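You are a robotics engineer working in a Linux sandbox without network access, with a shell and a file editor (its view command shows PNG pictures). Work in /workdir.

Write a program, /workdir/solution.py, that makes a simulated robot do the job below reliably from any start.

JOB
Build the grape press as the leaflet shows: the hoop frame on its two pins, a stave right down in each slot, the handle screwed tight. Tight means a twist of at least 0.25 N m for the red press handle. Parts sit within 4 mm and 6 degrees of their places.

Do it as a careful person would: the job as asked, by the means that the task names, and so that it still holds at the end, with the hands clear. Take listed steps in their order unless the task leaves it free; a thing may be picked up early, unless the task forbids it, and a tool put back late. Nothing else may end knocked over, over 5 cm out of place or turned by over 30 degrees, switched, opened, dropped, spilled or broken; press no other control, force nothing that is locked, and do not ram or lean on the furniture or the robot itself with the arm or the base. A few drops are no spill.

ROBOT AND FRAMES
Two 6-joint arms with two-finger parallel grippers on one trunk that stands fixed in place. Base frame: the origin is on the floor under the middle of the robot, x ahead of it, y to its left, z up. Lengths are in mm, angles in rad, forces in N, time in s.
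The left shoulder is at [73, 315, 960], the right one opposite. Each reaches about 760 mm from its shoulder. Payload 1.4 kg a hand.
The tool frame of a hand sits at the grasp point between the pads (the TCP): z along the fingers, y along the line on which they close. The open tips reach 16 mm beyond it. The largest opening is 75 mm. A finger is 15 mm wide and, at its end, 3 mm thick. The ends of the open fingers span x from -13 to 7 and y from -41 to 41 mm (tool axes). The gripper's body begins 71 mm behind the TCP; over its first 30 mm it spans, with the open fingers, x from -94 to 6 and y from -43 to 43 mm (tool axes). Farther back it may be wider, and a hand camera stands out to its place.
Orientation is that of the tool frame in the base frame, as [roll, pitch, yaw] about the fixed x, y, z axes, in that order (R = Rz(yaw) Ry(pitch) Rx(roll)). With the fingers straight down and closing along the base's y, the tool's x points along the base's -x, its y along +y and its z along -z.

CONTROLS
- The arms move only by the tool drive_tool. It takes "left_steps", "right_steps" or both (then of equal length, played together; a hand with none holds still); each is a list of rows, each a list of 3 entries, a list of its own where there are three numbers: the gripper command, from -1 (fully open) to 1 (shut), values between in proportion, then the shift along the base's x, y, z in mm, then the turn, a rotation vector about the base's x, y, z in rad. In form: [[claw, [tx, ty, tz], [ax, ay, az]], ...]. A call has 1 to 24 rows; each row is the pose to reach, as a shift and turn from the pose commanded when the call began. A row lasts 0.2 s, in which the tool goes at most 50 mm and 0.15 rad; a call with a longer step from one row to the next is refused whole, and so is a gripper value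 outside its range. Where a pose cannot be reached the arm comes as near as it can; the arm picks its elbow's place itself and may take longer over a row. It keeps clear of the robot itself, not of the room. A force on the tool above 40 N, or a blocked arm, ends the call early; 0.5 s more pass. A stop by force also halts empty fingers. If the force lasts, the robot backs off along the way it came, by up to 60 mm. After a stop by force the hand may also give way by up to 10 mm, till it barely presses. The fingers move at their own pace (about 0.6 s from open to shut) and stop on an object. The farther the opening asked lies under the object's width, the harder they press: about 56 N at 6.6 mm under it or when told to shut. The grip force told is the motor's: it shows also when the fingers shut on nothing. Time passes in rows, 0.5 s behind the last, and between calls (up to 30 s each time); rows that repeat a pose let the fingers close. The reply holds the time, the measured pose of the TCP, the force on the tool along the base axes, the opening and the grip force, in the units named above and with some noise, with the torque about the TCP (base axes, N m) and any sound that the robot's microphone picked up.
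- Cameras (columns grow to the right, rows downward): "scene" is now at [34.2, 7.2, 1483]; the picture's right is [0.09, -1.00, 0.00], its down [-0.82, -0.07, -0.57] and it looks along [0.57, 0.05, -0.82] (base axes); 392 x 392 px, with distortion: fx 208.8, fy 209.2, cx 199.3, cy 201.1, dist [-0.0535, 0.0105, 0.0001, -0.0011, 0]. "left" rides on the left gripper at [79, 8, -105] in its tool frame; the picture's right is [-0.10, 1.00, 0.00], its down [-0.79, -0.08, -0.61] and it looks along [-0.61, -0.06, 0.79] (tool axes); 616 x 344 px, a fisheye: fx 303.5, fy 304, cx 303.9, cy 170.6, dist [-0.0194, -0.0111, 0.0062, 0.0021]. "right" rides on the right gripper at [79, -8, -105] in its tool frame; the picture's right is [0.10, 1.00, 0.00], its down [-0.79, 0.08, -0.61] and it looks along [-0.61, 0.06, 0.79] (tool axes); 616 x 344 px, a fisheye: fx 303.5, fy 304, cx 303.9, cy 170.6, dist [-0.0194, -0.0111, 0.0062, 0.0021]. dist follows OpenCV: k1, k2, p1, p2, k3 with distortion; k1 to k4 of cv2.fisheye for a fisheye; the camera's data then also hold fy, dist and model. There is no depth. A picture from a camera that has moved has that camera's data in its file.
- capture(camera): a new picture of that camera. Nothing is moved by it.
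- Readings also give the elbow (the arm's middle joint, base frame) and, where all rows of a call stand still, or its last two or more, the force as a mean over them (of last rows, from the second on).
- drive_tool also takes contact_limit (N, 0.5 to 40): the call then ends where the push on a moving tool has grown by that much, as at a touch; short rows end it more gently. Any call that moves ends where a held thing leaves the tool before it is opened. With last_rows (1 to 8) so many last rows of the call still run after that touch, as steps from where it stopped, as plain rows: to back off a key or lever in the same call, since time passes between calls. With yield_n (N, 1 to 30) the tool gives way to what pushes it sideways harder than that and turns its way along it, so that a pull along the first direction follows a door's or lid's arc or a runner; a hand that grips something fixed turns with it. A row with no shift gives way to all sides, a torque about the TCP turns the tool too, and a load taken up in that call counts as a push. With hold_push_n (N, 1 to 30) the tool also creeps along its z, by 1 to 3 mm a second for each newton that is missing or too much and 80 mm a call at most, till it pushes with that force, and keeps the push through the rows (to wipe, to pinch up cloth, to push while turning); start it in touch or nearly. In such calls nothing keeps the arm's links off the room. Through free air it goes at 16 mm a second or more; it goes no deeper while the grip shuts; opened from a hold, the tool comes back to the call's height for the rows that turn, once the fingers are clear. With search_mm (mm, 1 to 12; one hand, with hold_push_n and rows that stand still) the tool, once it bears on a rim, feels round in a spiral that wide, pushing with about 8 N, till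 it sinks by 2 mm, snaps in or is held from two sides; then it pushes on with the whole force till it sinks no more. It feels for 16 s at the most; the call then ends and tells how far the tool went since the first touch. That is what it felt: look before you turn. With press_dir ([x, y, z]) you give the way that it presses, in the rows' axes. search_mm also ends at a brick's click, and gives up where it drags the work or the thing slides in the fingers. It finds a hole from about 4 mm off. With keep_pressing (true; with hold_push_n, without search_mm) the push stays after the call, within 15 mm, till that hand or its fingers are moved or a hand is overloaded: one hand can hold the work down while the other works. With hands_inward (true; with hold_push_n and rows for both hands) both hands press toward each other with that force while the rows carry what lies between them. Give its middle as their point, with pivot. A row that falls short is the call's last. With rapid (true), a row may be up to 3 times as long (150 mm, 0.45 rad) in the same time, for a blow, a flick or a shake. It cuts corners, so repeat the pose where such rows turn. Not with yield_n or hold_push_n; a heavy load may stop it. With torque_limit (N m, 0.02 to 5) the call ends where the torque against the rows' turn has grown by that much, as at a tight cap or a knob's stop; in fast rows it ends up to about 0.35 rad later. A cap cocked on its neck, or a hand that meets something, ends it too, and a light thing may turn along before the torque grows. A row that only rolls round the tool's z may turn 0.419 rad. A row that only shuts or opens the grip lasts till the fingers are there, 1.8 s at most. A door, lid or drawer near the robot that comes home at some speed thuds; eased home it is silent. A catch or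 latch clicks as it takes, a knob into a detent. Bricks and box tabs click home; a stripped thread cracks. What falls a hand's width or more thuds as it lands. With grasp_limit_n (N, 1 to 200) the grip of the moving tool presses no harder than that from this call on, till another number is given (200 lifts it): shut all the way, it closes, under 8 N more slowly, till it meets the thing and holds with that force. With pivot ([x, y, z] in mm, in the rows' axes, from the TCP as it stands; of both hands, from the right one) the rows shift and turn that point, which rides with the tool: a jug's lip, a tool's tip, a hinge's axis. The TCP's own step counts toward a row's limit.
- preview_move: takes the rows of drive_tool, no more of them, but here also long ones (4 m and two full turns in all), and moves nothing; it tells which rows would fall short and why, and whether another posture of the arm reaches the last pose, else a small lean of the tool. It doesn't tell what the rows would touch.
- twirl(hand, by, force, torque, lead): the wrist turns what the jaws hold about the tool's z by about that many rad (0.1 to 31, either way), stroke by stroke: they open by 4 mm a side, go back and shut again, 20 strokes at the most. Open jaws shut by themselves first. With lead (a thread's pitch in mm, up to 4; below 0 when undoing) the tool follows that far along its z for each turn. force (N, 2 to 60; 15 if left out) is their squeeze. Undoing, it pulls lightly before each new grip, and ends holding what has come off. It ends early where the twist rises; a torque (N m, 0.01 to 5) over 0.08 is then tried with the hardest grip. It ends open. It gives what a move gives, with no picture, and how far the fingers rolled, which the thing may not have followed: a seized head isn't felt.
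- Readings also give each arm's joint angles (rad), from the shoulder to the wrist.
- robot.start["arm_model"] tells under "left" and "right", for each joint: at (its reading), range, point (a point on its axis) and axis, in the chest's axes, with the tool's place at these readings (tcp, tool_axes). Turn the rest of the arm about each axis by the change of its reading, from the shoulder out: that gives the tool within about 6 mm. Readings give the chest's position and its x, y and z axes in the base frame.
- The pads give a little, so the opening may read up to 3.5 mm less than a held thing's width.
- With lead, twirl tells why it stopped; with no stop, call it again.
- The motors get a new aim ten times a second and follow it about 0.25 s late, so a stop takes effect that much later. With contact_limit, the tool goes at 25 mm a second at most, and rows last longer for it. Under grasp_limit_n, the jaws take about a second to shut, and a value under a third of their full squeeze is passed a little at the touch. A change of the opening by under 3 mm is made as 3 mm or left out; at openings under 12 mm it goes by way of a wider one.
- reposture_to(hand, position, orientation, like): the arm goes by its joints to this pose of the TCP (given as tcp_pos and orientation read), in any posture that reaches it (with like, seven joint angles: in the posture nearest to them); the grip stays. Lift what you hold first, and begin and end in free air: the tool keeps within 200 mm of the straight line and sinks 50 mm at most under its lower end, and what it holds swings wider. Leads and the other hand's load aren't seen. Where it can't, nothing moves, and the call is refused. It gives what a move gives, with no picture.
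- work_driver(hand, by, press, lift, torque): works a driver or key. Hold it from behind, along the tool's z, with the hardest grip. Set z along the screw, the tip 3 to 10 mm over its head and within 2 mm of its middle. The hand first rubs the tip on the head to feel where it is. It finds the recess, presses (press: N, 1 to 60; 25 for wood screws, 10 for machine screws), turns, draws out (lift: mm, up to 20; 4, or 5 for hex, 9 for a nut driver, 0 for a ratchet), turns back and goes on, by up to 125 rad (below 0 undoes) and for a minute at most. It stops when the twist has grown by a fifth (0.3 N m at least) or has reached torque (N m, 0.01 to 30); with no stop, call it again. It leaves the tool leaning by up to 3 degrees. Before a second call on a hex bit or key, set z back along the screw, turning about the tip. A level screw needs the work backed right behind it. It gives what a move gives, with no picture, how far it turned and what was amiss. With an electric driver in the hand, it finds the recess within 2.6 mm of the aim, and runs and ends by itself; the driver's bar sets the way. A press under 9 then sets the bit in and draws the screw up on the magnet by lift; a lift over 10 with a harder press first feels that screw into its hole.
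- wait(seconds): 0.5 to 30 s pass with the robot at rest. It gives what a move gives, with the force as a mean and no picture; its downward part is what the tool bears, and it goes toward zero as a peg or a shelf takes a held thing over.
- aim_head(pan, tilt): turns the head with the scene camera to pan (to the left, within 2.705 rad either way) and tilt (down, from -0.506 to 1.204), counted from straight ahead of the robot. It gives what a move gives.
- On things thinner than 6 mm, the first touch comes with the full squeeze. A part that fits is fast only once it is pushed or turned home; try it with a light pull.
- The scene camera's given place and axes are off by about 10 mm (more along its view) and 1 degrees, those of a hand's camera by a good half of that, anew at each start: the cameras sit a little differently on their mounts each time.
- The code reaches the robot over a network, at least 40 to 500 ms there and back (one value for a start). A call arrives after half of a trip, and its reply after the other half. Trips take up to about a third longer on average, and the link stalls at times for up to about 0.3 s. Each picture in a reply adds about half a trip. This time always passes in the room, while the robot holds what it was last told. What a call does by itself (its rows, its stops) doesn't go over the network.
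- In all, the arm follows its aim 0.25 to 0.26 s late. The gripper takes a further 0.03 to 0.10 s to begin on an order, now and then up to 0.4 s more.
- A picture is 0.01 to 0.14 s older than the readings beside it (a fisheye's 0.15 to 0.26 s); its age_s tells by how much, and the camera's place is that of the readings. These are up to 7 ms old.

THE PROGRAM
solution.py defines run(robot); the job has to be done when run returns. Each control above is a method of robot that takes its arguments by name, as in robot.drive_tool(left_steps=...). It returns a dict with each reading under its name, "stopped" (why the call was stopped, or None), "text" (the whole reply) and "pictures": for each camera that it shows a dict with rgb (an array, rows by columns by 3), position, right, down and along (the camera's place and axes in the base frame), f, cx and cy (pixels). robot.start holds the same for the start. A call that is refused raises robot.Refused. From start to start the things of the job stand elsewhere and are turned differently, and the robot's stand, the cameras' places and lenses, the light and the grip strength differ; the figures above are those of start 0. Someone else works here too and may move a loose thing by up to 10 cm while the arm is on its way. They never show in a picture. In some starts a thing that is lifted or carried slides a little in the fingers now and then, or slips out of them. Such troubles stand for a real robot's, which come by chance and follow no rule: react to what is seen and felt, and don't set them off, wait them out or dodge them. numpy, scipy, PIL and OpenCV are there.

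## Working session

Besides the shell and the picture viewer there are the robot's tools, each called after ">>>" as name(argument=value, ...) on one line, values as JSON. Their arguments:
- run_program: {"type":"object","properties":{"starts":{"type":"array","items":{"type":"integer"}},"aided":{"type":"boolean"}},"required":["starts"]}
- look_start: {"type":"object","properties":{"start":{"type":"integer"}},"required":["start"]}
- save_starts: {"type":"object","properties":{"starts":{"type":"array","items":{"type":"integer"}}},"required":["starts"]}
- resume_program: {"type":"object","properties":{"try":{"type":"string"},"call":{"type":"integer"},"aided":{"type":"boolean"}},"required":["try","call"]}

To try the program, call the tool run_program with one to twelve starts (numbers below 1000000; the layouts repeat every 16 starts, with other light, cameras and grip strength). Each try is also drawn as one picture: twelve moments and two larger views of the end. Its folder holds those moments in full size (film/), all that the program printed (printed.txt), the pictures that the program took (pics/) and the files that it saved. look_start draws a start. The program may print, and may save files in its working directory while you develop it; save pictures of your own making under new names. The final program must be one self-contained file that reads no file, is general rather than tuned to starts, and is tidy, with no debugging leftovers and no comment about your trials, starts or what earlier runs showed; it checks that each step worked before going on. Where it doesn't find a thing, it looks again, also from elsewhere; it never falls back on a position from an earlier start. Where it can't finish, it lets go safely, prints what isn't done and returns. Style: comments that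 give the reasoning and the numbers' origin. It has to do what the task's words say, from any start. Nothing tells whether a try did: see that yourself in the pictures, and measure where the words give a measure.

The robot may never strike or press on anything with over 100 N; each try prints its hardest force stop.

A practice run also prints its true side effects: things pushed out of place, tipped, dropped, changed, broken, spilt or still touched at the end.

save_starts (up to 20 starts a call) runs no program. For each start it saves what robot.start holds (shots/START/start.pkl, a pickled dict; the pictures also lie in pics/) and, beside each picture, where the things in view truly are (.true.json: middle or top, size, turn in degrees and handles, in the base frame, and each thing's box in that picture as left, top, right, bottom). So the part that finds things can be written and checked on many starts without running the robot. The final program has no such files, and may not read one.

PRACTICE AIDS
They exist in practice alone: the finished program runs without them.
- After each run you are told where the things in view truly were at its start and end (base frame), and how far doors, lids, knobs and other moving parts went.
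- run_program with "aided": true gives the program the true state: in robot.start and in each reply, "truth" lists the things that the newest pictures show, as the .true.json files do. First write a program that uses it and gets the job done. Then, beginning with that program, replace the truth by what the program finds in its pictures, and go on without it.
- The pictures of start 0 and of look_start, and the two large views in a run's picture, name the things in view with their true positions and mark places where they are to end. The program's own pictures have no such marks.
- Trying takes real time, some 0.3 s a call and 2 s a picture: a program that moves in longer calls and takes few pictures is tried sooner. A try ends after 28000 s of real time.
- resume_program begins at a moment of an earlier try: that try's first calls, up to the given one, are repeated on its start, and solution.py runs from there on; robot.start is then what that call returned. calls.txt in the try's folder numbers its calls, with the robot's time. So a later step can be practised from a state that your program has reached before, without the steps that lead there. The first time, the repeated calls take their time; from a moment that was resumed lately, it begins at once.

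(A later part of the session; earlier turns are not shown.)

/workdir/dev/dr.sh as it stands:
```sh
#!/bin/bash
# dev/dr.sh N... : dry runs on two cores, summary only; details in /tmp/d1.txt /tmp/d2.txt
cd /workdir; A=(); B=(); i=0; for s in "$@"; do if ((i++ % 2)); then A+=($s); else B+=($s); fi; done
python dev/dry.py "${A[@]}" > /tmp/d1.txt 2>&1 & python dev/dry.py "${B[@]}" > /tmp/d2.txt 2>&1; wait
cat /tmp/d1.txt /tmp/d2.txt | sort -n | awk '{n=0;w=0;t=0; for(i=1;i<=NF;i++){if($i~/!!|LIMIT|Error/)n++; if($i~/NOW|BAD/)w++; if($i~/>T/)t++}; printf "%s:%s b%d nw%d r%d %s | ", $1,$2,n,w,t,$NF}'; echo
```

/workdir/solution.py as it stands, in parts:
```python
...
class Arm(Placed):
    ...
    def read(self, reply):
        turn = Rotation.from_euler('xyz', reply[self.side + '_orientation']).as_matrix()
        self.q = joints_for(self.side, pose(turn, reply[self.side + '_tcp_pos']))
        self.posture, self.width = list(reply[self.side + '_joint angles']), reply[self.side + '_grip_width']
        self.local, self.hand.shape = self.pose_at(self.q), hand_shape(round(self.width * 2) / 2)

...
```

>>> resume_program(try="099_start367", call=737)

```text
start 367: the program ran to its end; ended at 1889 s after 173 calls; force stops 0; side effects: none; picture: runs/100_start367/film.png
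truly, at the start (base frame, mm): grape press base middle [520.0, 97.0, 830.0], turned -96.0 degrees; steel strainer middle [633.0, -109.0, 751.0], turned -96.0 degrees; round pressing board middle [665.0, -349.0, 755.0], turned 72.0 degrees; pressing block middle [552.0, -234.0, 749.0], turned -172.0 degrees; pressing block middle [496.0, -93.0, 749.0], turned -127.0 degrees; pressing block middle [389.0, -116.0, 749.0], turned -73.0 degrees; brass thrust collar middle [386.0, -243.0, 751.0], turned 110.0 degrees; slotted hoop frame middle [605.0, 374.0, 782.0], turned -96.0 degrees; oak stave middle [385.0, 529.0, 802.0], turned -88.0 degrees; oak stave middle [387.0, 487.0, 802.0], turned -88.0 degrees; oak stave middle [388.0, 445.0, 802.0], turned -88.0 degrees; oak stave middle [389.0, 403.0, 802.0], turned -88.0 degrees; oak stave middle [390.0, 361.0, 802.0], turned -88.0 degrees; oak stave middle [391.0, 319.0, 802.0], turned -88.0 degrees; oak stave middle [437.0, 530.0, 802.0], turned -88.0 degrees; oak stave middle [439.0, 488.0, 802.0], turned -88.0 degrees
truly, at the end (base frame, mm): grape press base middle [430.0, 75.0, 830.0], turned -94.0 degrees; round pressing board middle [439.0, 74.0, 811.0], turned 114.0 degrees; pressing block middle [441.0, 74.0, 871.0], turned -93.0 degrees; pressing block middle [440.0, 74.0, 835.0], turned -93.0 degrees; pressing block middle [441.0, 74.0, 853.0], turned -4.0 degrees; brass thrust collar middle [440.0, 73.0, 891.0], turned 139.0 degrees; slotted hoop frame middle [440.0, 74.0, 816.0], turned -94.0 degrees; oak stave middle [435.0, 6.0, 832.0], turned 176.0 degrees; oak stave middle [497.0, 36.0, 832.0], turned -124.0 degrees; oak stave middle [501.0, 103.0, 832.0], turned -64.0 degrees; oak stave middle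 [446.0, 142.0, 832.0], turned 176.0 degrees; oak stave middle [385.0, 113.0, 832.0], turned -124.0 degrees; oak stave middle [379.0, 45.0, 832.0], turned -64.0 degrees; oak stave middle [470.0, 13.0, 832.0], turned -154.0 degrees; oak stave middle [508.0, 69.0, 832.0], turned -94.0 degrees; oak stave middle [479.0, 131.0, 832.0], turned 146.0 degrees
The press is built.
```

```bash
cd /workdir && cp /tmp/solution_096.py solution.py; d=$(ls -d runs/* | tail -1); grep -vE "settle|slide|push|HP|crank" $d/log.txt | cut -c1-140 | head -70
```

```text
   0.0 c738 ===== 24 handle
   0.0 c738 grip upturned handle right hold [ 3.1  0.   0.  16.5 31.  47.   0. ] tilt 52 turns 180 180 0.1s
1560.9 c742    as handle 0.00
1560.9 c742    as lying handle 0.00
1560.9 c742    as upturned handle 0.73
1560.9 c742   locate upturned handle True [ 518.  -204.3] -> [ 516.4 -202.6] yaw 0
1560.9 c742 look 186 right base:0.59>>0.76/157(2.6,2.7) uptu:0.74/129(1.2,0.6)
1565.4 c744    as handle 0.00
1565.4 c744    as lying handle 0.00
1565.4 c744    as upturned handle 0.69
1565.4 c744   locate upturned handle True [ 516.  -202.5] -> [ 515.4 -202.8] yaw 0
1565.4 c744 look 187 right base:0.67/171(0.6,0.5) uptu:0.71/136(1.1,2.3)
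1574.2 c748   grip 0.0 -> 31.4 at [ 507.3 -203.2  773.3]
1576.0 c750 look 188 right base:0.67/201(1.7,0.5) uptu:0.70/124(0.1,2.2)
1584.9 c753 look 189 right base:0.62/164(1.0,0.1) uptu:0.69/125(0.1,0.3)
1592.7 c758   grip 47.0 -> 47.4 at [ 434.1 -300.7  775. ]
1594.5 c760    as handle 0.00
1594.5 c760    as lying handle 0.73
1594.5 c760    as upturned handle 0.00
1594.5 c760   locate lying handle True [ 415. -300.] -> [ 418.5 -300.8] yaw 180
1594.5 c760 look 190 right base:0.66/260(0.4,0.3) lyin:0.72/144(0.2,0.0)
1594.5 c760 grip lying handle right hold [  3.1 -11.5   0.   11.   31.   47.    0. ] tilt 47 turns 0 180 0.1s
1605.2 c763    as handle 0.00
1605.2 c763    as lying handle 0.80
1605.2 c763    as upturned handle 0.00
1605.2 c763   locate lying handle True [ 418.  -300.8] -> [ 418.1 -300.5] yaw 180
1605.2 c763 look 191 right base:0.74/363(2.5,0.1) lyin:0.80/151(0.7,0.2)
1610.3 c765    as handle 0.00
1610.3 c765    as lying handle 0.00
1610.3 c765    as upturned handle 0.00
1610.3 c765   locate lying handle False [ 418.1 -300.4] -> [ 418.1 -300.4] yaw 180
1610.3 c765 look 192 right base:0.81/332(0.5,0.1)
1610.3 c766    as handle 0.00
1610.3 c766    as lying handle 0.00
1610.3 c766    as upturned handle 0.00
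1610.3 c766   locate lying handle False [ 418.1 -300.4] -> [ 418.1 -300.4] yaw 180
1610.3 c766 look 193 right base:0.81/330(0.0,0.1)
1622.2 c769    as handle 0.00
1622.2 c769    as lying handle 0.87
1622.2 c769    as upturned handle 0.00
1622.2 c769   locate lying handle True [ 418.1 -300.4] -> [ 418.4 -301.1] yaw 180
1622.2 c769 look 194 right hand:0.95(0.0) base:0.77/931(1.4,0.2) lyin:0.87/148(0.0,0.0)
1622.2 c769 grip lying handle right hold [  3.1 -11.5   0.   11.   31.   47.    0. ] tilt 47 turns 0 180 0.1s
1626.1 c770   grip 47.0 -> 47.0 at [ 394.5 -300.7  889.4]
1632.5 c773    as handle 0.00
1632.5 c773    as lying handle 0.79
1632.5 c773    as upturned handle 0.00
1632.5 c773   locate lying handle True [ 418.3 -301.1] -> [ 418.  -300.4] yaw 180
1632.5 c773 look 195 right base:0.75/350(1.4,0.1) lyin:0.81/151(0.7,0.2)
1637.6 c775    as handle 0.00
1637.6 c775    as lying handle 0.83
1637.6 c775    as upturned handle 0.00
1637.6 c775   locate lying handle True [ 418.  -300.4] -> [ 417.2 -300.7] yaw 180
1637.6 c775 look 196 right base:0.81/339(0.5,0.1) lyin:0.84/150(0.4,0.1)
1645.4 c778   grip 0.0 -> 31.4 at [ 422.5 -300.3  767.9]
1647.2 c780 look 197 right base:0.76/378(0.4,0.1) lyin:0.83/130(1.3,1.1)
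1655.6 c783 look 198 right base:0.65/128(0.2,0.0) lyin:0.95/129(0.2,0.3)
1664.2 c789   grip 47.0 -> 47.4 at [ 429.4 -299.5  764. ]
1665.9 c791    as handle 0.83
1665.9 c791    as lying handle 0.00
1665.9 c791    as upturned handle 0.00
1665.9 c791   locate handle True [ 415. -300.] -> [ 412.7 -299.7] yaw 91
1665.9 c791 look 199 right base:0.67/211(0.2,0.0) handl:0.85>>0.91/141(2.1,0.1)
1665.9 c791 grip handle right hold [ 0.5  0.   0.   7.  31.  47.   0. ] tilt 31 turns 180 108 0.4s
1673.6 c793    as handle 0.87
1673.6 c793    as lying handle 0.00
1673.6 c793    as upturned handle 0.00
1673.6 c793   locate handle True [ 412.7 -299.7] -> [ 415.  -299.3] yaw 90
1673.6 c793 look 200 right handl:0.88/139(0.1,0.0)
1678.0 c795    as handle 0.84
```

```bash
cd /workdir && dev/dr.sh 1 6 && cat src/*.py > solution.py && cp solution.py /tmp/solution_101.py && rm -rf /tmp/src_101 && cp -r src /tmp/src_101 && python -c "import ast;ast.parse(open('solution.py').read())" && diff /tmp/solution_096.py solution.py
```

```text
1:19s b0 nw0 r3 crankL40 | 6:12s b0 nw0 r1 crankL40 | 
1609,1610d1608
<         if leeway(joints_for(arm.side, T)) < -0.25:
<             return np.inf
2016c2014,2015
<         off = (np.max([np.abs(arm.distance(rows) - 430.0) for arm in arms], 0)
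---
>         far = 430.0 if part.kind in (part.name, 'lying stave') else 355.0  # only nearer can the fingers lean back to tip a part over
>         off = (np.max([np.abs(arm.distance(rows) - far) for arm in arms], 0)
2137,2138c2136,2140
<         spots = [place._replace(turns=ALIKE[part.name], tipped=tipped) for place in self.spare_places(part, [self.nearest_arm(part.at)])]
<         place = next((place for place in spots if choose_grip(self.world, self.arms, part, place)), spots[0])
---
>         spots = [place._replace(turns=ALIKE[part.name], tipped=tipped, slack=2.0)  # a finger may be as low as the part's foot
>                  for place in self.spare_places(part, [self.nearest_arm(part.at)])]
>         # Best is a spot that it can be tipped onto from where it lies; else one that suits once it has been laid there.
>         place = next((place for laid in (False, True) for place in spots
>                       if choose_grip(self.world, self.arms, part, place, pose_of(place) if laid else None)), spots[0])
2259c2261
< # a block that the staves keep the fingers from, beyond the third.
---
> # a block that the staves or the handle keep the fingers from, beyond the third.
2317c2319
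<         base = self.base
---
>         base, short_pulls = self.base, 0
2320,2321c2322,2323
<             # A pull is good to about 15 mm, so a short one pays only at the end of the reach.
<             if np.linalg.norm(shift) < (25.0 if self.nearest_arm(base.at).distance(base.at) < 525.0 else 10.0):
---
>             # A pull is good to about 15 mm, so short ones pay only at the end of the reach, and only twice.
>             if np.linalg.norm(shift) < (25.0 if self.nearest_arm(base.at).distance(base.at) < 525.0 or short_pulls == 2 else 10.0):
2322a2325
>             short_pulls += np.linalg.norm(shift) < 25.0 and not blockers
2592a2596,2600
>     def check_top_block(self):
>         """Only looks, for under the tight handle a block can't be turned without force."""
>         if abs(self.turn_of(self.on_spindle('block', *BLOCKS[-1]))) > ASKEW[2]:
>             raise Setback('the top block has turned under the handle')
> 
2593a2602
>         in_line = ('blocks in line', self.line_up, (3,))
2597c2606
<                 + [('frame', self.seat_frame, ()), ('blocks in line', self.line_up, (3,))]
---
>                 + [('frame', self.seat_frame, ()), in_line]
2599,2600c2608,2609
<                 + [('blocks in line', self.line_up, (3,)), ('collar', self.stack, ('collar', 140.0)), ('handle', self.start_handle, ()),
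<                    ('handle tight', self.screw_tight, ())])
---
>                 + [in_line, ('collar', self.stack, ('collar', 140.0)), in_line]
>                 + [('handle', self.start_handle, ()), ('handle tight', self.screw_tight, ()), ('top block in line', self.check_top_block, ())])
```

>>> run_program(starts=[376,377,378,379,380,381,382,383,384,385,386,387])

```text
start 376: the program ran to its end; ended at 1743 s after 810 calls; force stops 0; side effects: none; picture: runs/101_start376/film.png
truly, at the start (base frame, mm): grape press base middle [584.0, 41.0, 830.0], turned -92.0 degrees; steel strainer middle [594.0, -207.0, 751.0], turned -77.0 degrees; round pressing board middle [620.0, -389.0, 755.0], turned -74.0 degrees; pressing block middle [441.0, -275.0, 749.0], turned -46.0 degrees; pressing block middle [453.0, -162.0, 749.0], turned -115.0 degrees; pressing block middle [384.0, -103.0, 749.0], turned -92.0 degrees; brass thrust collar middle [489.0, -405.0, 751.0], turned 98.0 degrees; slotted hoop frame middle [588.0, 312.0, 782.0], turned -87.0 degrees; oak stave middle [371.0, 436.0, 802.0], turned -86.0 degrees; oak stave middle [374.0, 394.0, 802.0], turned -86.0 degrees; oak stave middle [377.0, 352.0, 802.0], turned -86.0 degrees; oak stave middle [380.0, 310.0, 802.0], turned -86.0 degrees; oak stave middle [384.0, 268.0, 802.0], turned -86.0 degrees; oak stave middle [387.0, 226.0, 802.0], turned -86.0 degrees; oak stave middle [423.0, 440.0, 802.0], turned -86.0 degrees; oak stave middle [426.0, 398.0, 802.0], turned -86.0 degrees
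truly, at the end (base frame, mm): grape press base middle [437.0, 20.0, 830.0], turned -89.0 degrees; steel strainer middle [447.0, 20.0, 785.0], turned -45.0 degrees; round pressing board middle [447.0, 20.0, 811.0], turned -26.0 degrees; pressing block middle [447.0, 21.0, 853.0], turned 2.0 degrees; pressing block middle [449.0, 20.0, 835.0], turned -90.0 degrees; pressing block middle [450.0, 20.0, 871.0], turned -87.0 degrees; brass thrust collar middle [449.0, 19.0, 891.0], turned 145.0 degrees; slotted hoop frame middle [448.0, 20.0, 816.0], turned -88.0 degrees; oak stave middle [450.0, -48.0, 832.0], turned -179.0 degrees; oak stave middle [508.0, -12.0, 832.0], turned -118.0 degrees; oak stave middle [506.0, 56.0, 832.0], turned 122.0 degrees; oak stave middle [447.0, 88.0, 832.0], turned -178.0 degrees; oak stave middle [389.0, 53.0, 832.0], turned -119.0 degrees; oak stave middle [391.0, -15.0, 832.0], turned -58.0 degrees; oak stave middle [483.0, -38.0, 832.0], turned -148.0 degrees; oak stave middle [516.0, 22.0, 832.0], turned -88.0 degrees
block 1: stopped in row 7 (right hand): the held thing left the tool; the commanded pose is now the measured one
stave 7: stopped in row 4 (left hand): the held thing left the tool; the commanded pose is now the measured one
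collar: stopped in row 6 (right hand): the held thing left the tool; the commanded pose is now the measured one
The press is built.

start 377: the program ran to its end; ended at 1465 s after 711 calls; force stops 0; side effects: none; picture: runs/101_start377/film.png
truly, at the start (base frame, mm): grape press base middle [410.0, -409.0, 830.0], turned -135.0 degrees; steel strainer middle [376.0, -653.0, 751.0], turned 42.0 degrees; round pressing board middle [282.0, -785.0, 755.0], turned 148.0 degrees; pressing block middle [253.0, -551.0, 749.0], turned 120.0 degrees; pressing block middle [122.0, -516.0, 749.0], turned 8.0 degrees; pressing block middle [253.0, -324.0, 749.0], turned -141.0 degrees; brass thrust collar middle [183.0, -636.0, 751.0], turned -36.0 degrees; slotted hoop frame middle [642.0, -267.0, 782.0], turned -152.0 degrees; oak stave middle [588.0, -17.0, 802.0], turned -132.0 degrees; oak stave middle [560.0, -48.0, 802.0], turned -132.0 degrees; oak stave middle [532.0, -80.0, 802.0], turned -132.0 degrees; oak stave middle [504.0, -111.0, 802.0], turned -132.0 degrees; oak stave middle [476.0, -142.0, 802.0], turned -132.0 degrees; oak stave middle [448.0, -173.0, 802.0], turned -132.0 degrees; oak stave middle [627.0, -52.0, 802.0], turned -132.0 degrees; oak stave middle [599.0, -83.0, 802.0], turned -132.0 degrees
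truly, at the end (base frame, mm): grape press base middle [410.0, -409.0, 830.0], turned -135.0 degrees; steel strainer middle [417.0, -416.0, 785.0], turned 67.0 degrees; round pressing board middle [418.0, -418.0, 811.0], turned -171.0 degrees; pressing block middle [418.0, -416.0, 853.0], turned 135.0 degrees; pressing block middle [419.0, -417.0, 871.0], turned 48.0 degrees; pressing block middle [419.0, -417.0, 835.0], turned 47.0 degrees; brass thrust collar middle [418.0, -416.0, 891.0], turned 16.0 degrees; slotted hoop frame middle [418.0, -417.0, 816.0], turned 45.0 degrees; oak stave middle [370.0, -465.0, 832.0], turned 135.0 degrees; oak stave middle [401.0, -482.0, 832.0], turned 165.0 degrees; oak stave middle [466.0, -465.0, 832.0], turned -135.0 degrees; oak stave middle [483.0, -399.0, 832.0], turned 105.0 degrees; oak stave middle [436.0, -351.0, 832.0], turned 165.0 degrees; oak stave middle [353.0, -399.0, 832.0], turned -105.0 degrees; oak stave middle [370.0, -369.0, 832.0], turned -135.0 degrees; oak stave middle [436.0, -482.0, 832.0], turned -165.0 degrees
The press is built.

start 378: the program ran to its end; ended at 1369 s after 693 calls; force stops 0; side effects: none; picture: runs/101_start378/film.png
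truly, at the start (base frame, mm): grape press base middle [527.0, -7.0, 830.0], turned -96.0 degrees; steel strainer middle [620.0, -208.0, 751.0], turned -97.0 degrees; round pressing board middle [702.0, -409.0, 755.0], turned -30.0 degrees; pressing block middle [499.0, -209.0, 749.0], turned -93.0 degrees; pressing block middle [434.0, -223.0, 749.0], turned -90.0 degrees; pressing block middle [350.0, -171.0, 749.0], turned 88.0 degrees; brass thrust collar middle [543.0, -335.0, 751.0], turned -169.0 degrees; slotted hoop frame middle [606.0, 295.0, 782.0], turned -95.0 degrees; oak stave middle [408.0, 384.0, 802.0], turned -90.0 degrees; oak stave middle [408.0, 342.0, 802.0], turned -90.0 degrees; oak stave middle [407.0, 300.0, 802.0], turned -90.0 degrees; oak stave middle [407.0, 258.0, 802.0], turned -90.0 degrees; oak stave middle [407.0, 216.0, 802.0], turned -90.0 degrees; oak stave middle [407.0, 174.0, 802.0], turned -90.0 degrees; oak stave middle [460.0, 384.0, 802.0], turned -90.0 degrees; oak stave middle [460.0, 342.0, 802.0], turned -90.0 degrees
truly, at the end (base frame, mm): grape press base middle [439.0, 5.0, 830.0], turned -96.0 degrees; steel strainer middle [449.0, 4.0, 785.0], turned -69.0 degrees; round pressing board middle [449.0, 4.0, 811.0], turned 17.0 degrees; pressing block middle [450.0, 5.0, 853.0], turned 174.0 degrees; pressing block middle [451.0, 4.0, 871.0], turned -99.0 degrees; pressing block middle [450.0, 4.0, 835.0], turned 84.0 degrees; brass thrust collar middle [451.0, 3.0, 891.0], turned -126.0 degrees; slotted hoop frame middle [450.0, 5.0, 816.0], turned -96.0 degrees; oak stave middle [442.0, -63.0, 832.0], turned 174.0 degrees; oak stave middle [505.0, -35.0, 832.0], turned -127.0 degrees; oak stave middle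 [512.0, 32.0, 832.0], turned -66.0 degrees; oak stave middle [490.0, 60.0, 832.0], turned -36.0 degrees; oak stave middle [395.0, 45.0, 832.0], turned -126.0 degrees; oak stave middle [388.0, -22.0, 832.0], turned -66.0 degrees; oak stave middle [477.0, -57.0, 832.0], turned -156.0 degrees; oak stave middle [517.0, -3.0, 832.0], turned -96.0 degrees
The press is built.

start 379: the program ran to its end; ended at 1663 s after 783 calls; force stops 0; side effects: none; picture: runs/101_start379/film.png
truly, at the start (base frame, mm): grape press base middle [586.0, -104.0, 830.0], turned -98.0 degrees; steel strainer middle [670.0, -305.0, 751.0], turned -90.0 degrees; round pressing board middle [757.0, -455.0, 755.0], turned 54.0 degrees; pressing block middle [554.0, -309.0, 749.0], turned -83.0 degrees; pressing block middle [498.0, -295.0, 749.0], turned -90.0 degrees; pressing block middle [420.0, -299.0, 749.0], turned 100.0 degrees; brass thrust collar middle [622.0, -464.0, 751.0], turned -73.0 degrees; slotted hoop frame middle [655.0, 157.0, 782.0], turned -95.0 degrees; oak stave middle [461.0, 312.0, 802.0], turned -93.0 degrees; oak stave middle [458.0, 270.0, 802.0], turned -93.0 degrees; oak stave middle [456.0, 228.0, 802.0], turned -93.0 degrees; oak stave middle [454.0, 186.0, 802.0], turned -93.0 degrees; oak stave middle [452.0, 144.0, 802.0], turned -93.0 degrees; oak stave middle [450.0, 102.0, 802.0], turned -93.0 degrees; oak stave middle [512.0, 309.0, 802.0], turned -93.0 degrees; oak stave middle [510.0, 267.0, 802.0], turned -93.0 degrees
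truly, at the end (base frame, mm): grape press base middle [481.0, -60.0, 830.0], turned -106.0 degrees; steel strainer middle [490.0, -63.0, 785.0], turned -67.0 degrees; round pressing board middle [490.0, -63.0, 811.0], turned 97.0 degrees; pressing block middle [491.0, -63.0, 871.0], turned 73.0 degrees; pressing block middle [491.0, -62.0, 835.0], turned -106.0 degrees; pressing block middle [491.0, -62.0, 853.0], turned 164.0 degrees; brass thrust collar middle [491.0, -63.0, 891.0], turned -31.0 degrees; slotted hoop frame middle [491.0, -63.0, 816.0], turned -106.0 degrees; oak stave middle [508.0, -129.0, 832.0], turned -166.0 degrees; oak stave middle [557.0, -81.0, 832.0], turned -105.0 degrees; oak stave middle [473.0, -128.0, 832.0], turned -16.0 degrees; oak stave middle [540.0, -15.0, 832.0], turned -46.0 degrees; oak stave middle [444.0, -14.0, 832.0], turned -135.0 degrees; oak stave middle [426.0, -80.0, 832.0], turned -76.0 degrees; oak stave middle [539.0, -111.0, 832.0], turned -135.0 degrees; oak stave middle [557.0, -45.0, 832.0], turned -76.0 degrees
collar: stopped in row 7 (right hand): the held thing left the tool; the commanded pose is now the measured one
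The press is built.

start 380: the program ran to its end; ended at 1895 s after 889 calls; force stops 0; side effects: none; picture: runs/101_start380/film.png
truly, at the start (base frame, mm): grape press base middle [476.0, -50.0, 830.0], turned -90.0 degrees; steel strainer middle [555.0, -268.0, 751.0], turned -88.0 degrees; round pressing board middle [640.0, -463.0, 755.0], turned -24.0 degrees; pressing block middle [659.0, -28.0, 749.0], turned -63.0 degrees; pressing block middle [394.0, -265.0, 749.0], turned -115.0 degrees; pressing block middle [308.0, -72.0, 749.0], turned 93.0 degrees; slotted hoop frame middle [554.0, 218.0, 782.0], turned -93.0 degrees; oak stave middle [354.0, 343.0, 802.0], turned -95.0 degrees; oak stave middle [350.0, 302.0, 802.0], turned -95.0 degrees; oak stave middle [347.0, 260.0, 802.0], turned -95.0 degrees; oak stave middle [343.0, 218.0, 802.0], turned -95.0 degrees; oak stave middle [340.0, 176.0, 802.0], turned -95.0 degrees; oak stave middle [336.0, 134.0, 802.0], turned -95.0 degrees; oak stave middle [405.0, 339.0, 802.0], turned -95.0 degrees; oak stave middle [402.0, 297.0, 802.0], turned -95.0 degrees; oak stave middle [399.0, 255.0, 802.0], turned -95.0 degrees
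truly, at the end (base frame, mm): grape press base middle [411.0, -37.0, 830.0], turned -93.0 degrees; round pressing board middle [421.0, -39.0, 811.0], turned 31.0 degrees; pressing block middle [422.0, -37.0, 871.0], turned -92.0 degrees; pressing block middle [422.0, -39.0, 835.0], turned -93.0 degrees; pressing block middle [422.0, -37.0, 853.0], turned -2.0 degrees; brass thrust collar middle [422.0, -38.0, 891.0], turned -70.0 degrees; slotted hoop frame middle [421.0, -38.0, 816.0], turned -93.0 degrees; oak stave middle [417.0, -105.0, 832.0], turned 177.0 degrees; oak stave middle [478.0, -74.0, 832.0], turned -123.0 degrees; oak stave middle [489.0, -41.0, 832.0], turned -93.0 degrees; oak stave middle [458.0, 20.0, 832.0], turned -33.0 degrees; oak stave middle [390.0, 23.0, 832.0], turned -153.0 degrees; oak stave middle [353.0, -34.0, 832.0], turned -93.0 degrees; oak stave middle [452.0, -98.0, 832.0], turned -153.0 degrees; oak stave middle [384.0, -95.0, 832.0], turned -33.0 degrees; oak stave middle [481.0, -7.0, 832.0], turned -63.0 degrees
stave 4: stopped in row 13 (left hand): the held thing left the tool; the commanded pose is now the measured one
stave 12: the stave is not to be seen where it should be
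The press is built.

start 381: the program ran to its end; ended at 1320 s after 672 calls; force stops 0; side effects: none; picture: runs/101_start381/film.png
truly, at the start (base frame, mm): grape press base middle [530.0, 59.0, 830.0], turned -93.0 degrees; steel strainer middle [606.0, -188.0, 751.0], turned 96.0 degrees; round pressing board middle [595.0, -357.0, 755.0], turned -180.0 degrees; pressing block middle [483.0, -143.0, 749.0], turned -92.0 degrees; pressing block middle [396.0, -157.0, 749.0], turned -73.0 degrees; pressing block middle [313.0, -83.0, 749.0], turned -95.0 degrees; brass thrust collar middle [355.0, -254.0, 751.0], turned 13.0 degrees; slotted hoop frame middle [565.0, 329.0, 782.0], turned -91.0 degrees; oak stave middle [321.0, 440.0, 802.0], turned -87.0 degrees; oak stave middle [324.0, 398.0, 802.0], turned -87.0 degrees; oak stave middle [326.0, 356.0, 802.0], turned -87.0 degrees; oak stave middle [328.0, 314.0, 802.0], turned -87.0 degrees; oak stave middle [331.0, 272.0, 802.0], turned -87.0 degrees; oak stave middle [333.0, 230.0, 802.0], turned -87.0 degrees; oak stave middle [373.0, 443.0, 802.0], turned -87.0 degrees; oak stave middle [375.0, 401.0, 802.0], turned -87.0 degrees
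truly, at the end (base frame, mm): grape press base middle [444.0, 45.0, 830.0], turned -89.0 degrees; round pressing board middle [455.0, 46.0, 811.0], turned -124.0 degrees; pressing block middle [454.0, 45.0, 835.0], turned -89.0 degrees; pressing block middle [455.0, 44.0, 871.0], turned -87.0 degrees; pressing block middle [455.0, 45.0, 853.0], turned 2.0 degrees; brass thrust collar middle [456.0, 44.0, 891.0], turned 47.0 degrees; slotted hoop frame middle [455.0, 46.0, 816.0], turned -89.0 degrees; oak stave middle [456.0, -22.0, 832.0], turned -179.0 degrees; oak stave middle [514.0, 13.0, 832.0], turned -119.0 degrees; oak stave middle [513.0, 81.0, 832.0], turned 121.0 degrees; oak stave middle [454.0, 114.0, 832.0], turned -178.0 degrees; oak stave middle [396.0, 79.0, 832.0], turned -119.0 degrees; oak stave middle [397.0, 11.0, 832.0], turned -59.0 degrees; oak stave middle [490.0, -13.0, 832.0], turned -149.0 degrees; oak stave middle [522.0, 47.0, 832.0], turned -89.0 degrees; oak stave middle [488.0, 105.0, 832.0], turned 151.0 degrees
The press is built.

start 382: the program ran to its end; ended at 1254 s after 661 calls; force stops 0; side effects: none; picture: runs/101_start382/film.png
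truly, at the start (base frame, mm): grape press base middle [432.0, 37.0, 830.0], turned -93.0 degrees; steel strainer middle [542.0, -160.0, 751.0], turned -82.0 degrees; round pressing board middle [545.0, -349.0, 755.0], turned -174.0 degrees; pressing block middle [409.0, -160.0, 749.0], turned -84.0 degrees; pressing block middle [321.0, -154.0, 749.0], turned -82.0 degrees; pressing block middle [402.0, -280.0, 749.0], turned -168.0 degrees; brass thrust collar middle [361.0, -407.0, 751.0], turned -58.0 degrees; slotted hoop frame middle [501.0, 317.0, 782.0], turned -92.0 degrees; oak stave middle [263.0, 455.0, 802.0], turned -77.0 degrees; oak stave middle [272.0, 414.0, 802.0], turned -77.0 degrees; oak stave middle [281.0, 374.0, 802.0], turned -77.0 degrees; oak stave middle [291.0, 333.0, 802.0], turned -77.0 degrees; oak stave middle [300.0, 292.0, 802.0], turned -77.0 degrees; oak stave middle [309.0, 251.0, 802.0], turned -77.0 degrees; oak stave middle [314.0, 467.0, 802.0], turned -77.0 degrees; oak stave middle [323.0, 426.0, 802.0], turned -77.0 degrees
truly, at the end (base frame, mm): grape press base middle [432.0, 37.0, 830.0], turned -94.0 degrees; steel strainer middle [441.0, 36.0, 785.0], turned -54.0 degrees; round pressing board middle [442.0, 37.0, 811.0], turned -127.0 degrees; pressing block middle [444.0, 37.0, 835.0], turned -95.0 degrees; pressing block middle [443.0, 38.0, 853.0], turned -4.0 degrees; pressing block middle [443.0, 35.0, 871.0], turned -93.0 degrees; brass thrust collar middle [443.0, 35.0, 891.0], turned -4.0 degrees; slotted hoop frame middle [443.0, 37.0, 816.0], turned 86.0 degrees; oak stave middle [439.0, -30.0, 832.0], turned 176.0 degrees; oak stave middle [500.0, 0.0, 832.0], turned -123.0 degrees; oak stave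 middle [504.0, 68.0, 832.0], turned 117.0 degrees; oak stave middle [447.0, 105.0, 832.0], turned -3.0 degrees; oak stave middle [386.0, 75.0, 832.0], turned -124.0 degrees; oak stave middle [382.0, 7.0, 832.0], turned -64.0 degrees; oak stave middle [473.0, -23.0, 832.0], turned -154.0 degrees; oak stave middle [510.0, 33.0, 832.0], turned -93.0 degrees
The press is built.

start 383: the program ran to its end; ended at 1448 s after 773 calls; force stops 0; side effects: none; picture: runs/101_start383/film.png
truly, at the start (base frame, mm): grape press base middle [520.0, 97.0, 830.0], turned -96.0 degrees; steel strainer middle [633.0, -109.0, 751.0], turned -96.0 degrees; round pressing board middle [665.0, -349.0, 755.0], turned 72.0 degrees; pressing block middle [552.0, -234.0, 749.0], turned -172.0 degrees; pressing block middle [496.0, -93.0, 749.0], turned -127.0 degrees; pressing block middle [389.0, -116.0, 749.0], turned -73.0 degrees; brass thrust collar middle [386.0, -243.0, 751.0], turned 110.0 degrees; slotted hoop frame middle [605.0, 374.0, 782.0], turned -96.0 degrees; oak stave middle [385.0, 529.0, 802.0], turned -88.0 degrees; oak stave middle [387.0, 487.0, 802.0], turned -88.0 degrees; oak stave middle [388.0, 445.0, 802.0], turned -88.0 degrees; oak stave middle [389.0, 403.0, 802.0], turned -88.0 degrees; oak stave middle [390.0, 361.0, 802.0], turned -88.0 degrees; oak stave middle [391.0, 319.0, 802.0], turned -88.0 degrees; oak stave middle [437.0, 530.0, 802.0], turned -88.0 degrees; oak stave middle [439.0, 488.0, 802.0], turned -88.0 degrees
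truly, at the end (base frame, mm): grape press base middle [427.0, 24.0, 830.0], turned -93.0 degrees; round pressing board middle [438.0, 24.0, 811.0], turned 115.0 degrees; pressing block middle [439.0, 24.0, 853.0], turned 179.0 degrees; pressing block middle [439.0, 23.0, 835.0], turned -91.0 degrees; pressing block middle [439.0, 23.0, 871.0], turned -90.0 degrees; brass thrust collar middle [439.0, 23.0, 891.0], turned 147.0 degrees; slotted hoop frame middle [438.0, 24.0, 816.0], turned -92.0 degrees; oak stave middle [435.0, -44.0, 832.0], turned 178.0 degrees; oak stave middle [495.0, -12.0, 832.0], turned -122.0 degrees; oak stave middle [498.0, 56.0, 832.0], turned 118.0 degrees; oak stave middle [441.0, 92.0, 832.0], turned 178.0 degrees; oak stave middle [381.0, 60.0, 832.0], turned -122.0 degrees; oak stave middle [378.0, -8.0, 832.0], turned 117.0 degrees; oak stave middle [469.0, -36.0, 832.0], turned -152.0 degrees; oak stave middle [505.0, 21.0, 832.0], turned -92.0 degrees; oak stave middle [474.0, 81.0, 832.0], turned 148.0 degrees
The press is built.

start 384: the program ran to its end; ended at 1616 s after 818 calls; force stops 0; side effects: none; picture: runs/101_start384/film.png
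truly, at the start (base frame, mm): grape press base middle [635.0, 61.0, 830.0], turned -88.0 degrees; steel strainer middle [707.0, -171.0, 751.0], turned -100.0 degrees; round pressing board middle [751.0, -352.0, 755.0], turned 110.0 degrees; pressing block middle [510.0, -376.0, 749.0], turned 18.0 degrees; pressing block middle [412.0, 48.0, 749.0], turned -118.0 degrees; pressing block middle [496.0, -135.0, 749.0], turned 86.0 degrees; brass thrust collar middle [557.0, -173.0, 751.0], turned 102.0 degrees; slotted hoop frame middle [629.0, 327.0, 782.0], turned -104.0 degrees; oak stave middle [435.0, 449.0, 802.0], turned -93.0 degrees; oak stave middle [432.0, 407.0, 802.0], turned -93.0 degrees; oak stave middle [430.0, 365.0, 802.0], turned -93.0 degrees; oak stave middle [428.0, 323.0, 802.0], turned -93.0 degrees; oak stave middle [425.0, 281.0, 802.0], turned -93.0 degrees; oak stave middle [423.0, 239.0, 802.0], turned -93.0 degrees; oak stave middle [487.0, 446.0, 802.0], turned -93.0 degrees; oak stave middle [484.0, 404.0, 802.0], turned -93.0 degrees
truly, at the end (base frame, mm): grape press base middle [492.0, 51.0, 830.0], turned -86.0 degrees; steel strainer middle [502.0, 52.0, 785.0], turned -79.0 degrees; round pressing board middle [502.0, 52.0, 811.0], turned 150.0 degrees; pressing block middle [503.0, 53.0, 853.0], turned 4.0 degrees; pressing block middle [505.0, 52.0, 871.0], turned -88.0 degrees; pressing block middle [503.0, 53.0, 835.0], turned 94.0 degrees; brass thrust collar middle [503.0, 52.0, 891.0], turned 106.0 degrees; slotted hoop frame middle [504.0, 53.0, 816.0], turned -86.0 degrees; oak stave middle [508.0, -15.0, 832.0], turned -176.0 degrees; oak stave middle [564.0, 23.0, 832.0], turned -116.0 degrees; oak stave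 middle [560.0, 90.0, 832.0], turned 124.0 degrees; oak stave middle [499.0, 121.0, 832.0], turned -176.0 degrees; oak stave middle [442.0, 83.0, 832.0], turned -116.0 degrees; oak stave middle [447.0, 15.0, 832.0], turned -55.0 degrees; oak stave middle [541.0, -4.0, 832.0], turned -146.0 degrees; oak stave middle [571.0, 57.0, 832.0], turned -86.0 degrees
stave 10: stopped in row 5 (left hand): the held thing left the tool; the commanded pose is now the measured one
collar: stopped in row 4 (right hand): the held thing left the tool; the commanded pose is now the measured one
The press is built.

start 385: the program ran to its end; ended at 1577 s after 801 calls; force stops 0; side effects: none; picture: runs/101_start385/film.png
truly, at the start (base frame, mm): grape press base middle [658.0, 88.0, 830.0], turned -86.0 degrees; steel strainer middle [754.0, -110.0, 751.0], turned -83.0 degrees; round pressing board middle [732.0, -276.0, 755.0], turned -52.0 degrees; pressing block middle [621.0, -101.0, 749.0], turned -72.0 degrees; pressing block middle [521.0, -101.0, 749.0], turned -100.0 degrees; pressing block middle [456.0, -93.0, 749.0], turned 81.0 degrees; brass thrust collar middle [569.0, -322.0, 751.0], turned -170.0 degrees; slotted hoop frame middle [694.0, 389.0, 782.0], turned -69.0 degrees; oak stave middle [468.0, 490.0, 802.0], turned -86.0 degrees; oak stave middle [471.0, 448.0, 802.0], turned -86.0 degrees; oak stave middle [474.0, 406.0, 802.0], turned -86.0 degrees; oak stave middle [477.0, 364.0, 802.0], turned -86.0 degrees; oak stave middle [480.0, 322.0, 802.0], turned -86.0 degrees; oak stave middle [483.0, 280.0, 802.0], turned -86.0 degrees; oak stave middle [519.0, 493.0, 802.0], turned -86.0 degrees; oak stave middle [523.0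, 452.0, 802.0], turned -86.0 degrees
truly, at the end (base frame, mm): grape press base middle [532.0, 102.0, 830.0], turned -87.0 degrees; steel strainer middle [542.0, 102.0, 785.0], turned -69.0 degrees; round pressing board middle [542.0, 102.0, 811.0], turned -13.0 degrees; pressing block middle [542.0, 104.0, 871.0], turned 95.0 degrees; pressing block middle [542.0, 102.0, 835.0], turned 92.0 degrees; pressing block middle [542.0, 103.0, 853.0], turned -177.0 degrees; brass thrust collar middle [542.0, 103.0, 891.0], turned -118.0 degrees; slotted hoop frame middle [542.0, 103.0, 816.0], turned -87.0 degrees; oak stave middle [546.0, 35.0, 832.0], turned -177.0 degrees; oak stave middle [603.0, 72.0, 832.0], turned -118.0 degrees; oak stave middle [599.0, 140.0, 832.0], turned -58.0 degrees; oak stave middle [573.0, 164.0, 832.0], turned 152.0 degrees; oak stave middle [482.0, 134.0, 832.0], turned -117.0 degrees; oak stave middle [485.0, 67.0, 832.0], turned -57.0 degrees; oak stave middle [579.0, 46.0, 832.0], turned -147.0 degrees; oak stave middle [610.0, 107.0, 832.0], turned -87.0 degrees
The press is built.

start 386: the program ran to its end; ended at 1672 s after 752 calls; force stops 0; side effects: none; picture: runs/101_start386/film.png
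truly, at the start (base frame, mm): grape press base middle [494.0, 52.0, 830.0], turned -96.0 degrees; steel strainer middle [563.0, -190.0, 751.0], turned -117.0 degrees; round pressing board middle [544.0, -385.0, 755.0], turned 178.0 degrees; pressing block middle [306.0, 70.0, 749.0], turned -83.0 degrees; pressing block middle [443.0, -150.0, 749.0], turned -101.0 degrees; pressing block middle [308.0, -155.0, 749.0], turned -89.0 degrees; brass thrust collar middle [406.0, -384.0, 751.0], turned -57.0 degrees; slotted hoop frame middle [544.0, 310.0, 782.0], turned -98.0 degrees; oak stave middle [340.0, 461.0, 802.0], turned -92.0 degrees; oak stave middle [338.0, 419.0, 802.0], turned -92.0 degrees; oak stave middle [337.0, 377.0, 802.0], turned -92.0 degrees; oak stave middle [335.0, 335.0, 802.0], turned -92.0 degrees; oak stave middle [334.0, 293.0, 802.0], turned -92.0 degrees; oak stave middle [332.0, 251.0, 802.0], turned -92.0 degrees; oak stave middle [392.0, 459.0, 802.0], turned -92.0 degrees; oak stave middle [390.0, 417.0, 802.0], turned -92.0 degrees
truly, at the end (base frame, mm): grape press base middle [432.0, 38.0, 830.0], turned -97.0 degrees; round pressing board middle [441.0, 37.0, 811.0], turned -125.0 degrees; pressing block middle [444.0, 37.0, 871.0], turned -98.0 degrees; pressing block middle [443.0, 37.0, 835.0], turned -97.0 degrees; pressing block middle [444.0, 37.0, 853.0], turned -8.0 degrees; brass thrust collar middle [442.0, 36.0, 891.0], turned 4.0 degrees; slotted hoop frame middle [442.0, 38.0, 816.0], turned 83.0 degrees; oak stave middle [433.0, -30.0, 832.0], turned 173.0 degrees; oak stave middle [496.0, -4.0, 832.0], turned -127.0 degrees; oak stave middle [505.0, 64.0, 832.0], turned -67.0 degrees; oak stave middle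 [451.0, 105.0, 832.0], turned 173.0 degrees; oak stave middle [388.0, 79.0, 832.0], turned -127.0 degrees; oak stave middle [380.0, 12.0, 832.0], turned -67.0 degrees; oak stave middle [468.0, -25.0, 832.0], turned -157.0 degrees; oak stave middle [510.0, 29.0, 832.0], turned -97.0 degrees; oak stave middle [483.0, 92.0, 832.0], turned 143.0 degrees
handle tight: the handle did not stand up to the push
The press is built.

start 387: the program ran to its end; ended at 1511 s after 776 calls; force stops 0; side effects: none; picture: runs/101_start387/film.png
truly, at the start (base frame, mm): grape press base middle [573.0, 50.0, 830.0], turned -92.0 degrees; steel strainer middle [632.0, -168.0, 751.0], turned -90.0 degrees; round pressing board middle [674.0, -317.0, 755.0], turned -89.0 degrees; pressing block middle [736.0, -188.0, 749.0], turned -96.0 degrees; pressing block middle [544.0, -409.0, 749.0], turned -111.0 degrees; pressing block middle [455.0, -247.0, 749.0], turned -3.0 degrees; brass thrust collar middle [522.0, -111.0, 751.0], turned -147.0 degrees; slotted hoop frame middle [664.0, 348.0, 782.0], turned -75.0 degrees; oak stave middle [413.0, 473.0, 802.0], turned -85.0 degrees; oak stave middle [417.0, 431.0, 802.0], turned -85.0 degrees; oak stave middle [420.0, 390.0, 802.0], turned -85.0 degrees; oak stave middle [424.0, 348.0, 802.0], turned -85.0 degrees; oak stave middle [427.0, 306.0, 802.0], turned -85.0 degrees; oak stave middle [431.0, 264.0, 802.0], turned -85.0 degrees; oak stave middle [465.0, 478.0, 802.0], turned -85.0 degrees; oak stave middle [469.0, 436.0, 802.0], turned -85.0 degrees
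truly, at the end (base frame, mm): grape press base middle [491.0, 50.0, 830.0], turned -92.0 degrees; steel strainer middle [501.0, 49.0, 785.0], turned -62.0 degrees; round pressing board middle [502.0, 50.0, 811.0], turned -50.0 degrees; pressing block middle [501.0, 49.0, 871.0], turned -94.0 degrees; pressing block middle [501.0, 50.0, 853.0], turned 178.0 degrees; pressing block middle [503.0, 51.0, 835.0], turned 88.0 degrees; brass thrust collar middle [501.0, 50.0, 891.0], turned -130.0 degrees; slotted hoop frame middle [502.0, 51.0, 816.0], turned -92.0 degrees; oak stave middle [500.0, -18.0, 832.0], turned 178.0 degrees; oak stave middle [560.0, 14.0, 832.0], turned -122.0 degrees; oak stave middle [562.0, 83.0, 832.0], turned -62.0 degrees; oak stave middle [505.0, 118.0, 832.0], turned 178.0 degrees; oak stave middle [444.0, 87.0, 832.0], turned -122.0 degrees; oak stave middle [442.0, 19.0, 832.0], turned -62.0 degrees; oak stave middle [534.0, -10.0, 832.0], turned -152.0 degrees; oak stave middle [570.0, 48.0, 832.0], turned -92.0 degrees
The press is built.
```

```bash
cd /workdir && cat dev/end.py && python dev/end.py 101
```

```text
# python dev/end.py 053 : last hand picture of each try of a run -> dev/m.png
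import sys,glob,cv2,numpy as np
ims=[]
for r in sorted(glob.glob(f'/workdir/runs/{sys.argv[1]}_*')):
    fs=sorted([f for f in glob.glob(r+'/pics/*.png') if 'scene' not in f],key=lambda f:int(f.split('/')[-1].split('_')[0]))
    im=cv2.imread(fs[-1])[::-1,::-1]; im=(255*(im/255.)**.7).astype(np.uint8)
    im=cv2.resize(im[60:344,160:460],None,fx=1.4,fy=1.4,interpolation=cv2.INTER_CUBIC)
    cv2.putText(im,r.split('start')[-1],(5,20),0,.7,(0,255,255),2); ims.append(im)
while len(ims)%4: ims.append(ims[0]*0)
cv2.imwrite('/workdir/dev/m.png',np.vstack([np.hstack(ims[i:i+4]) for i in range(0,len(ims),4)]))
```

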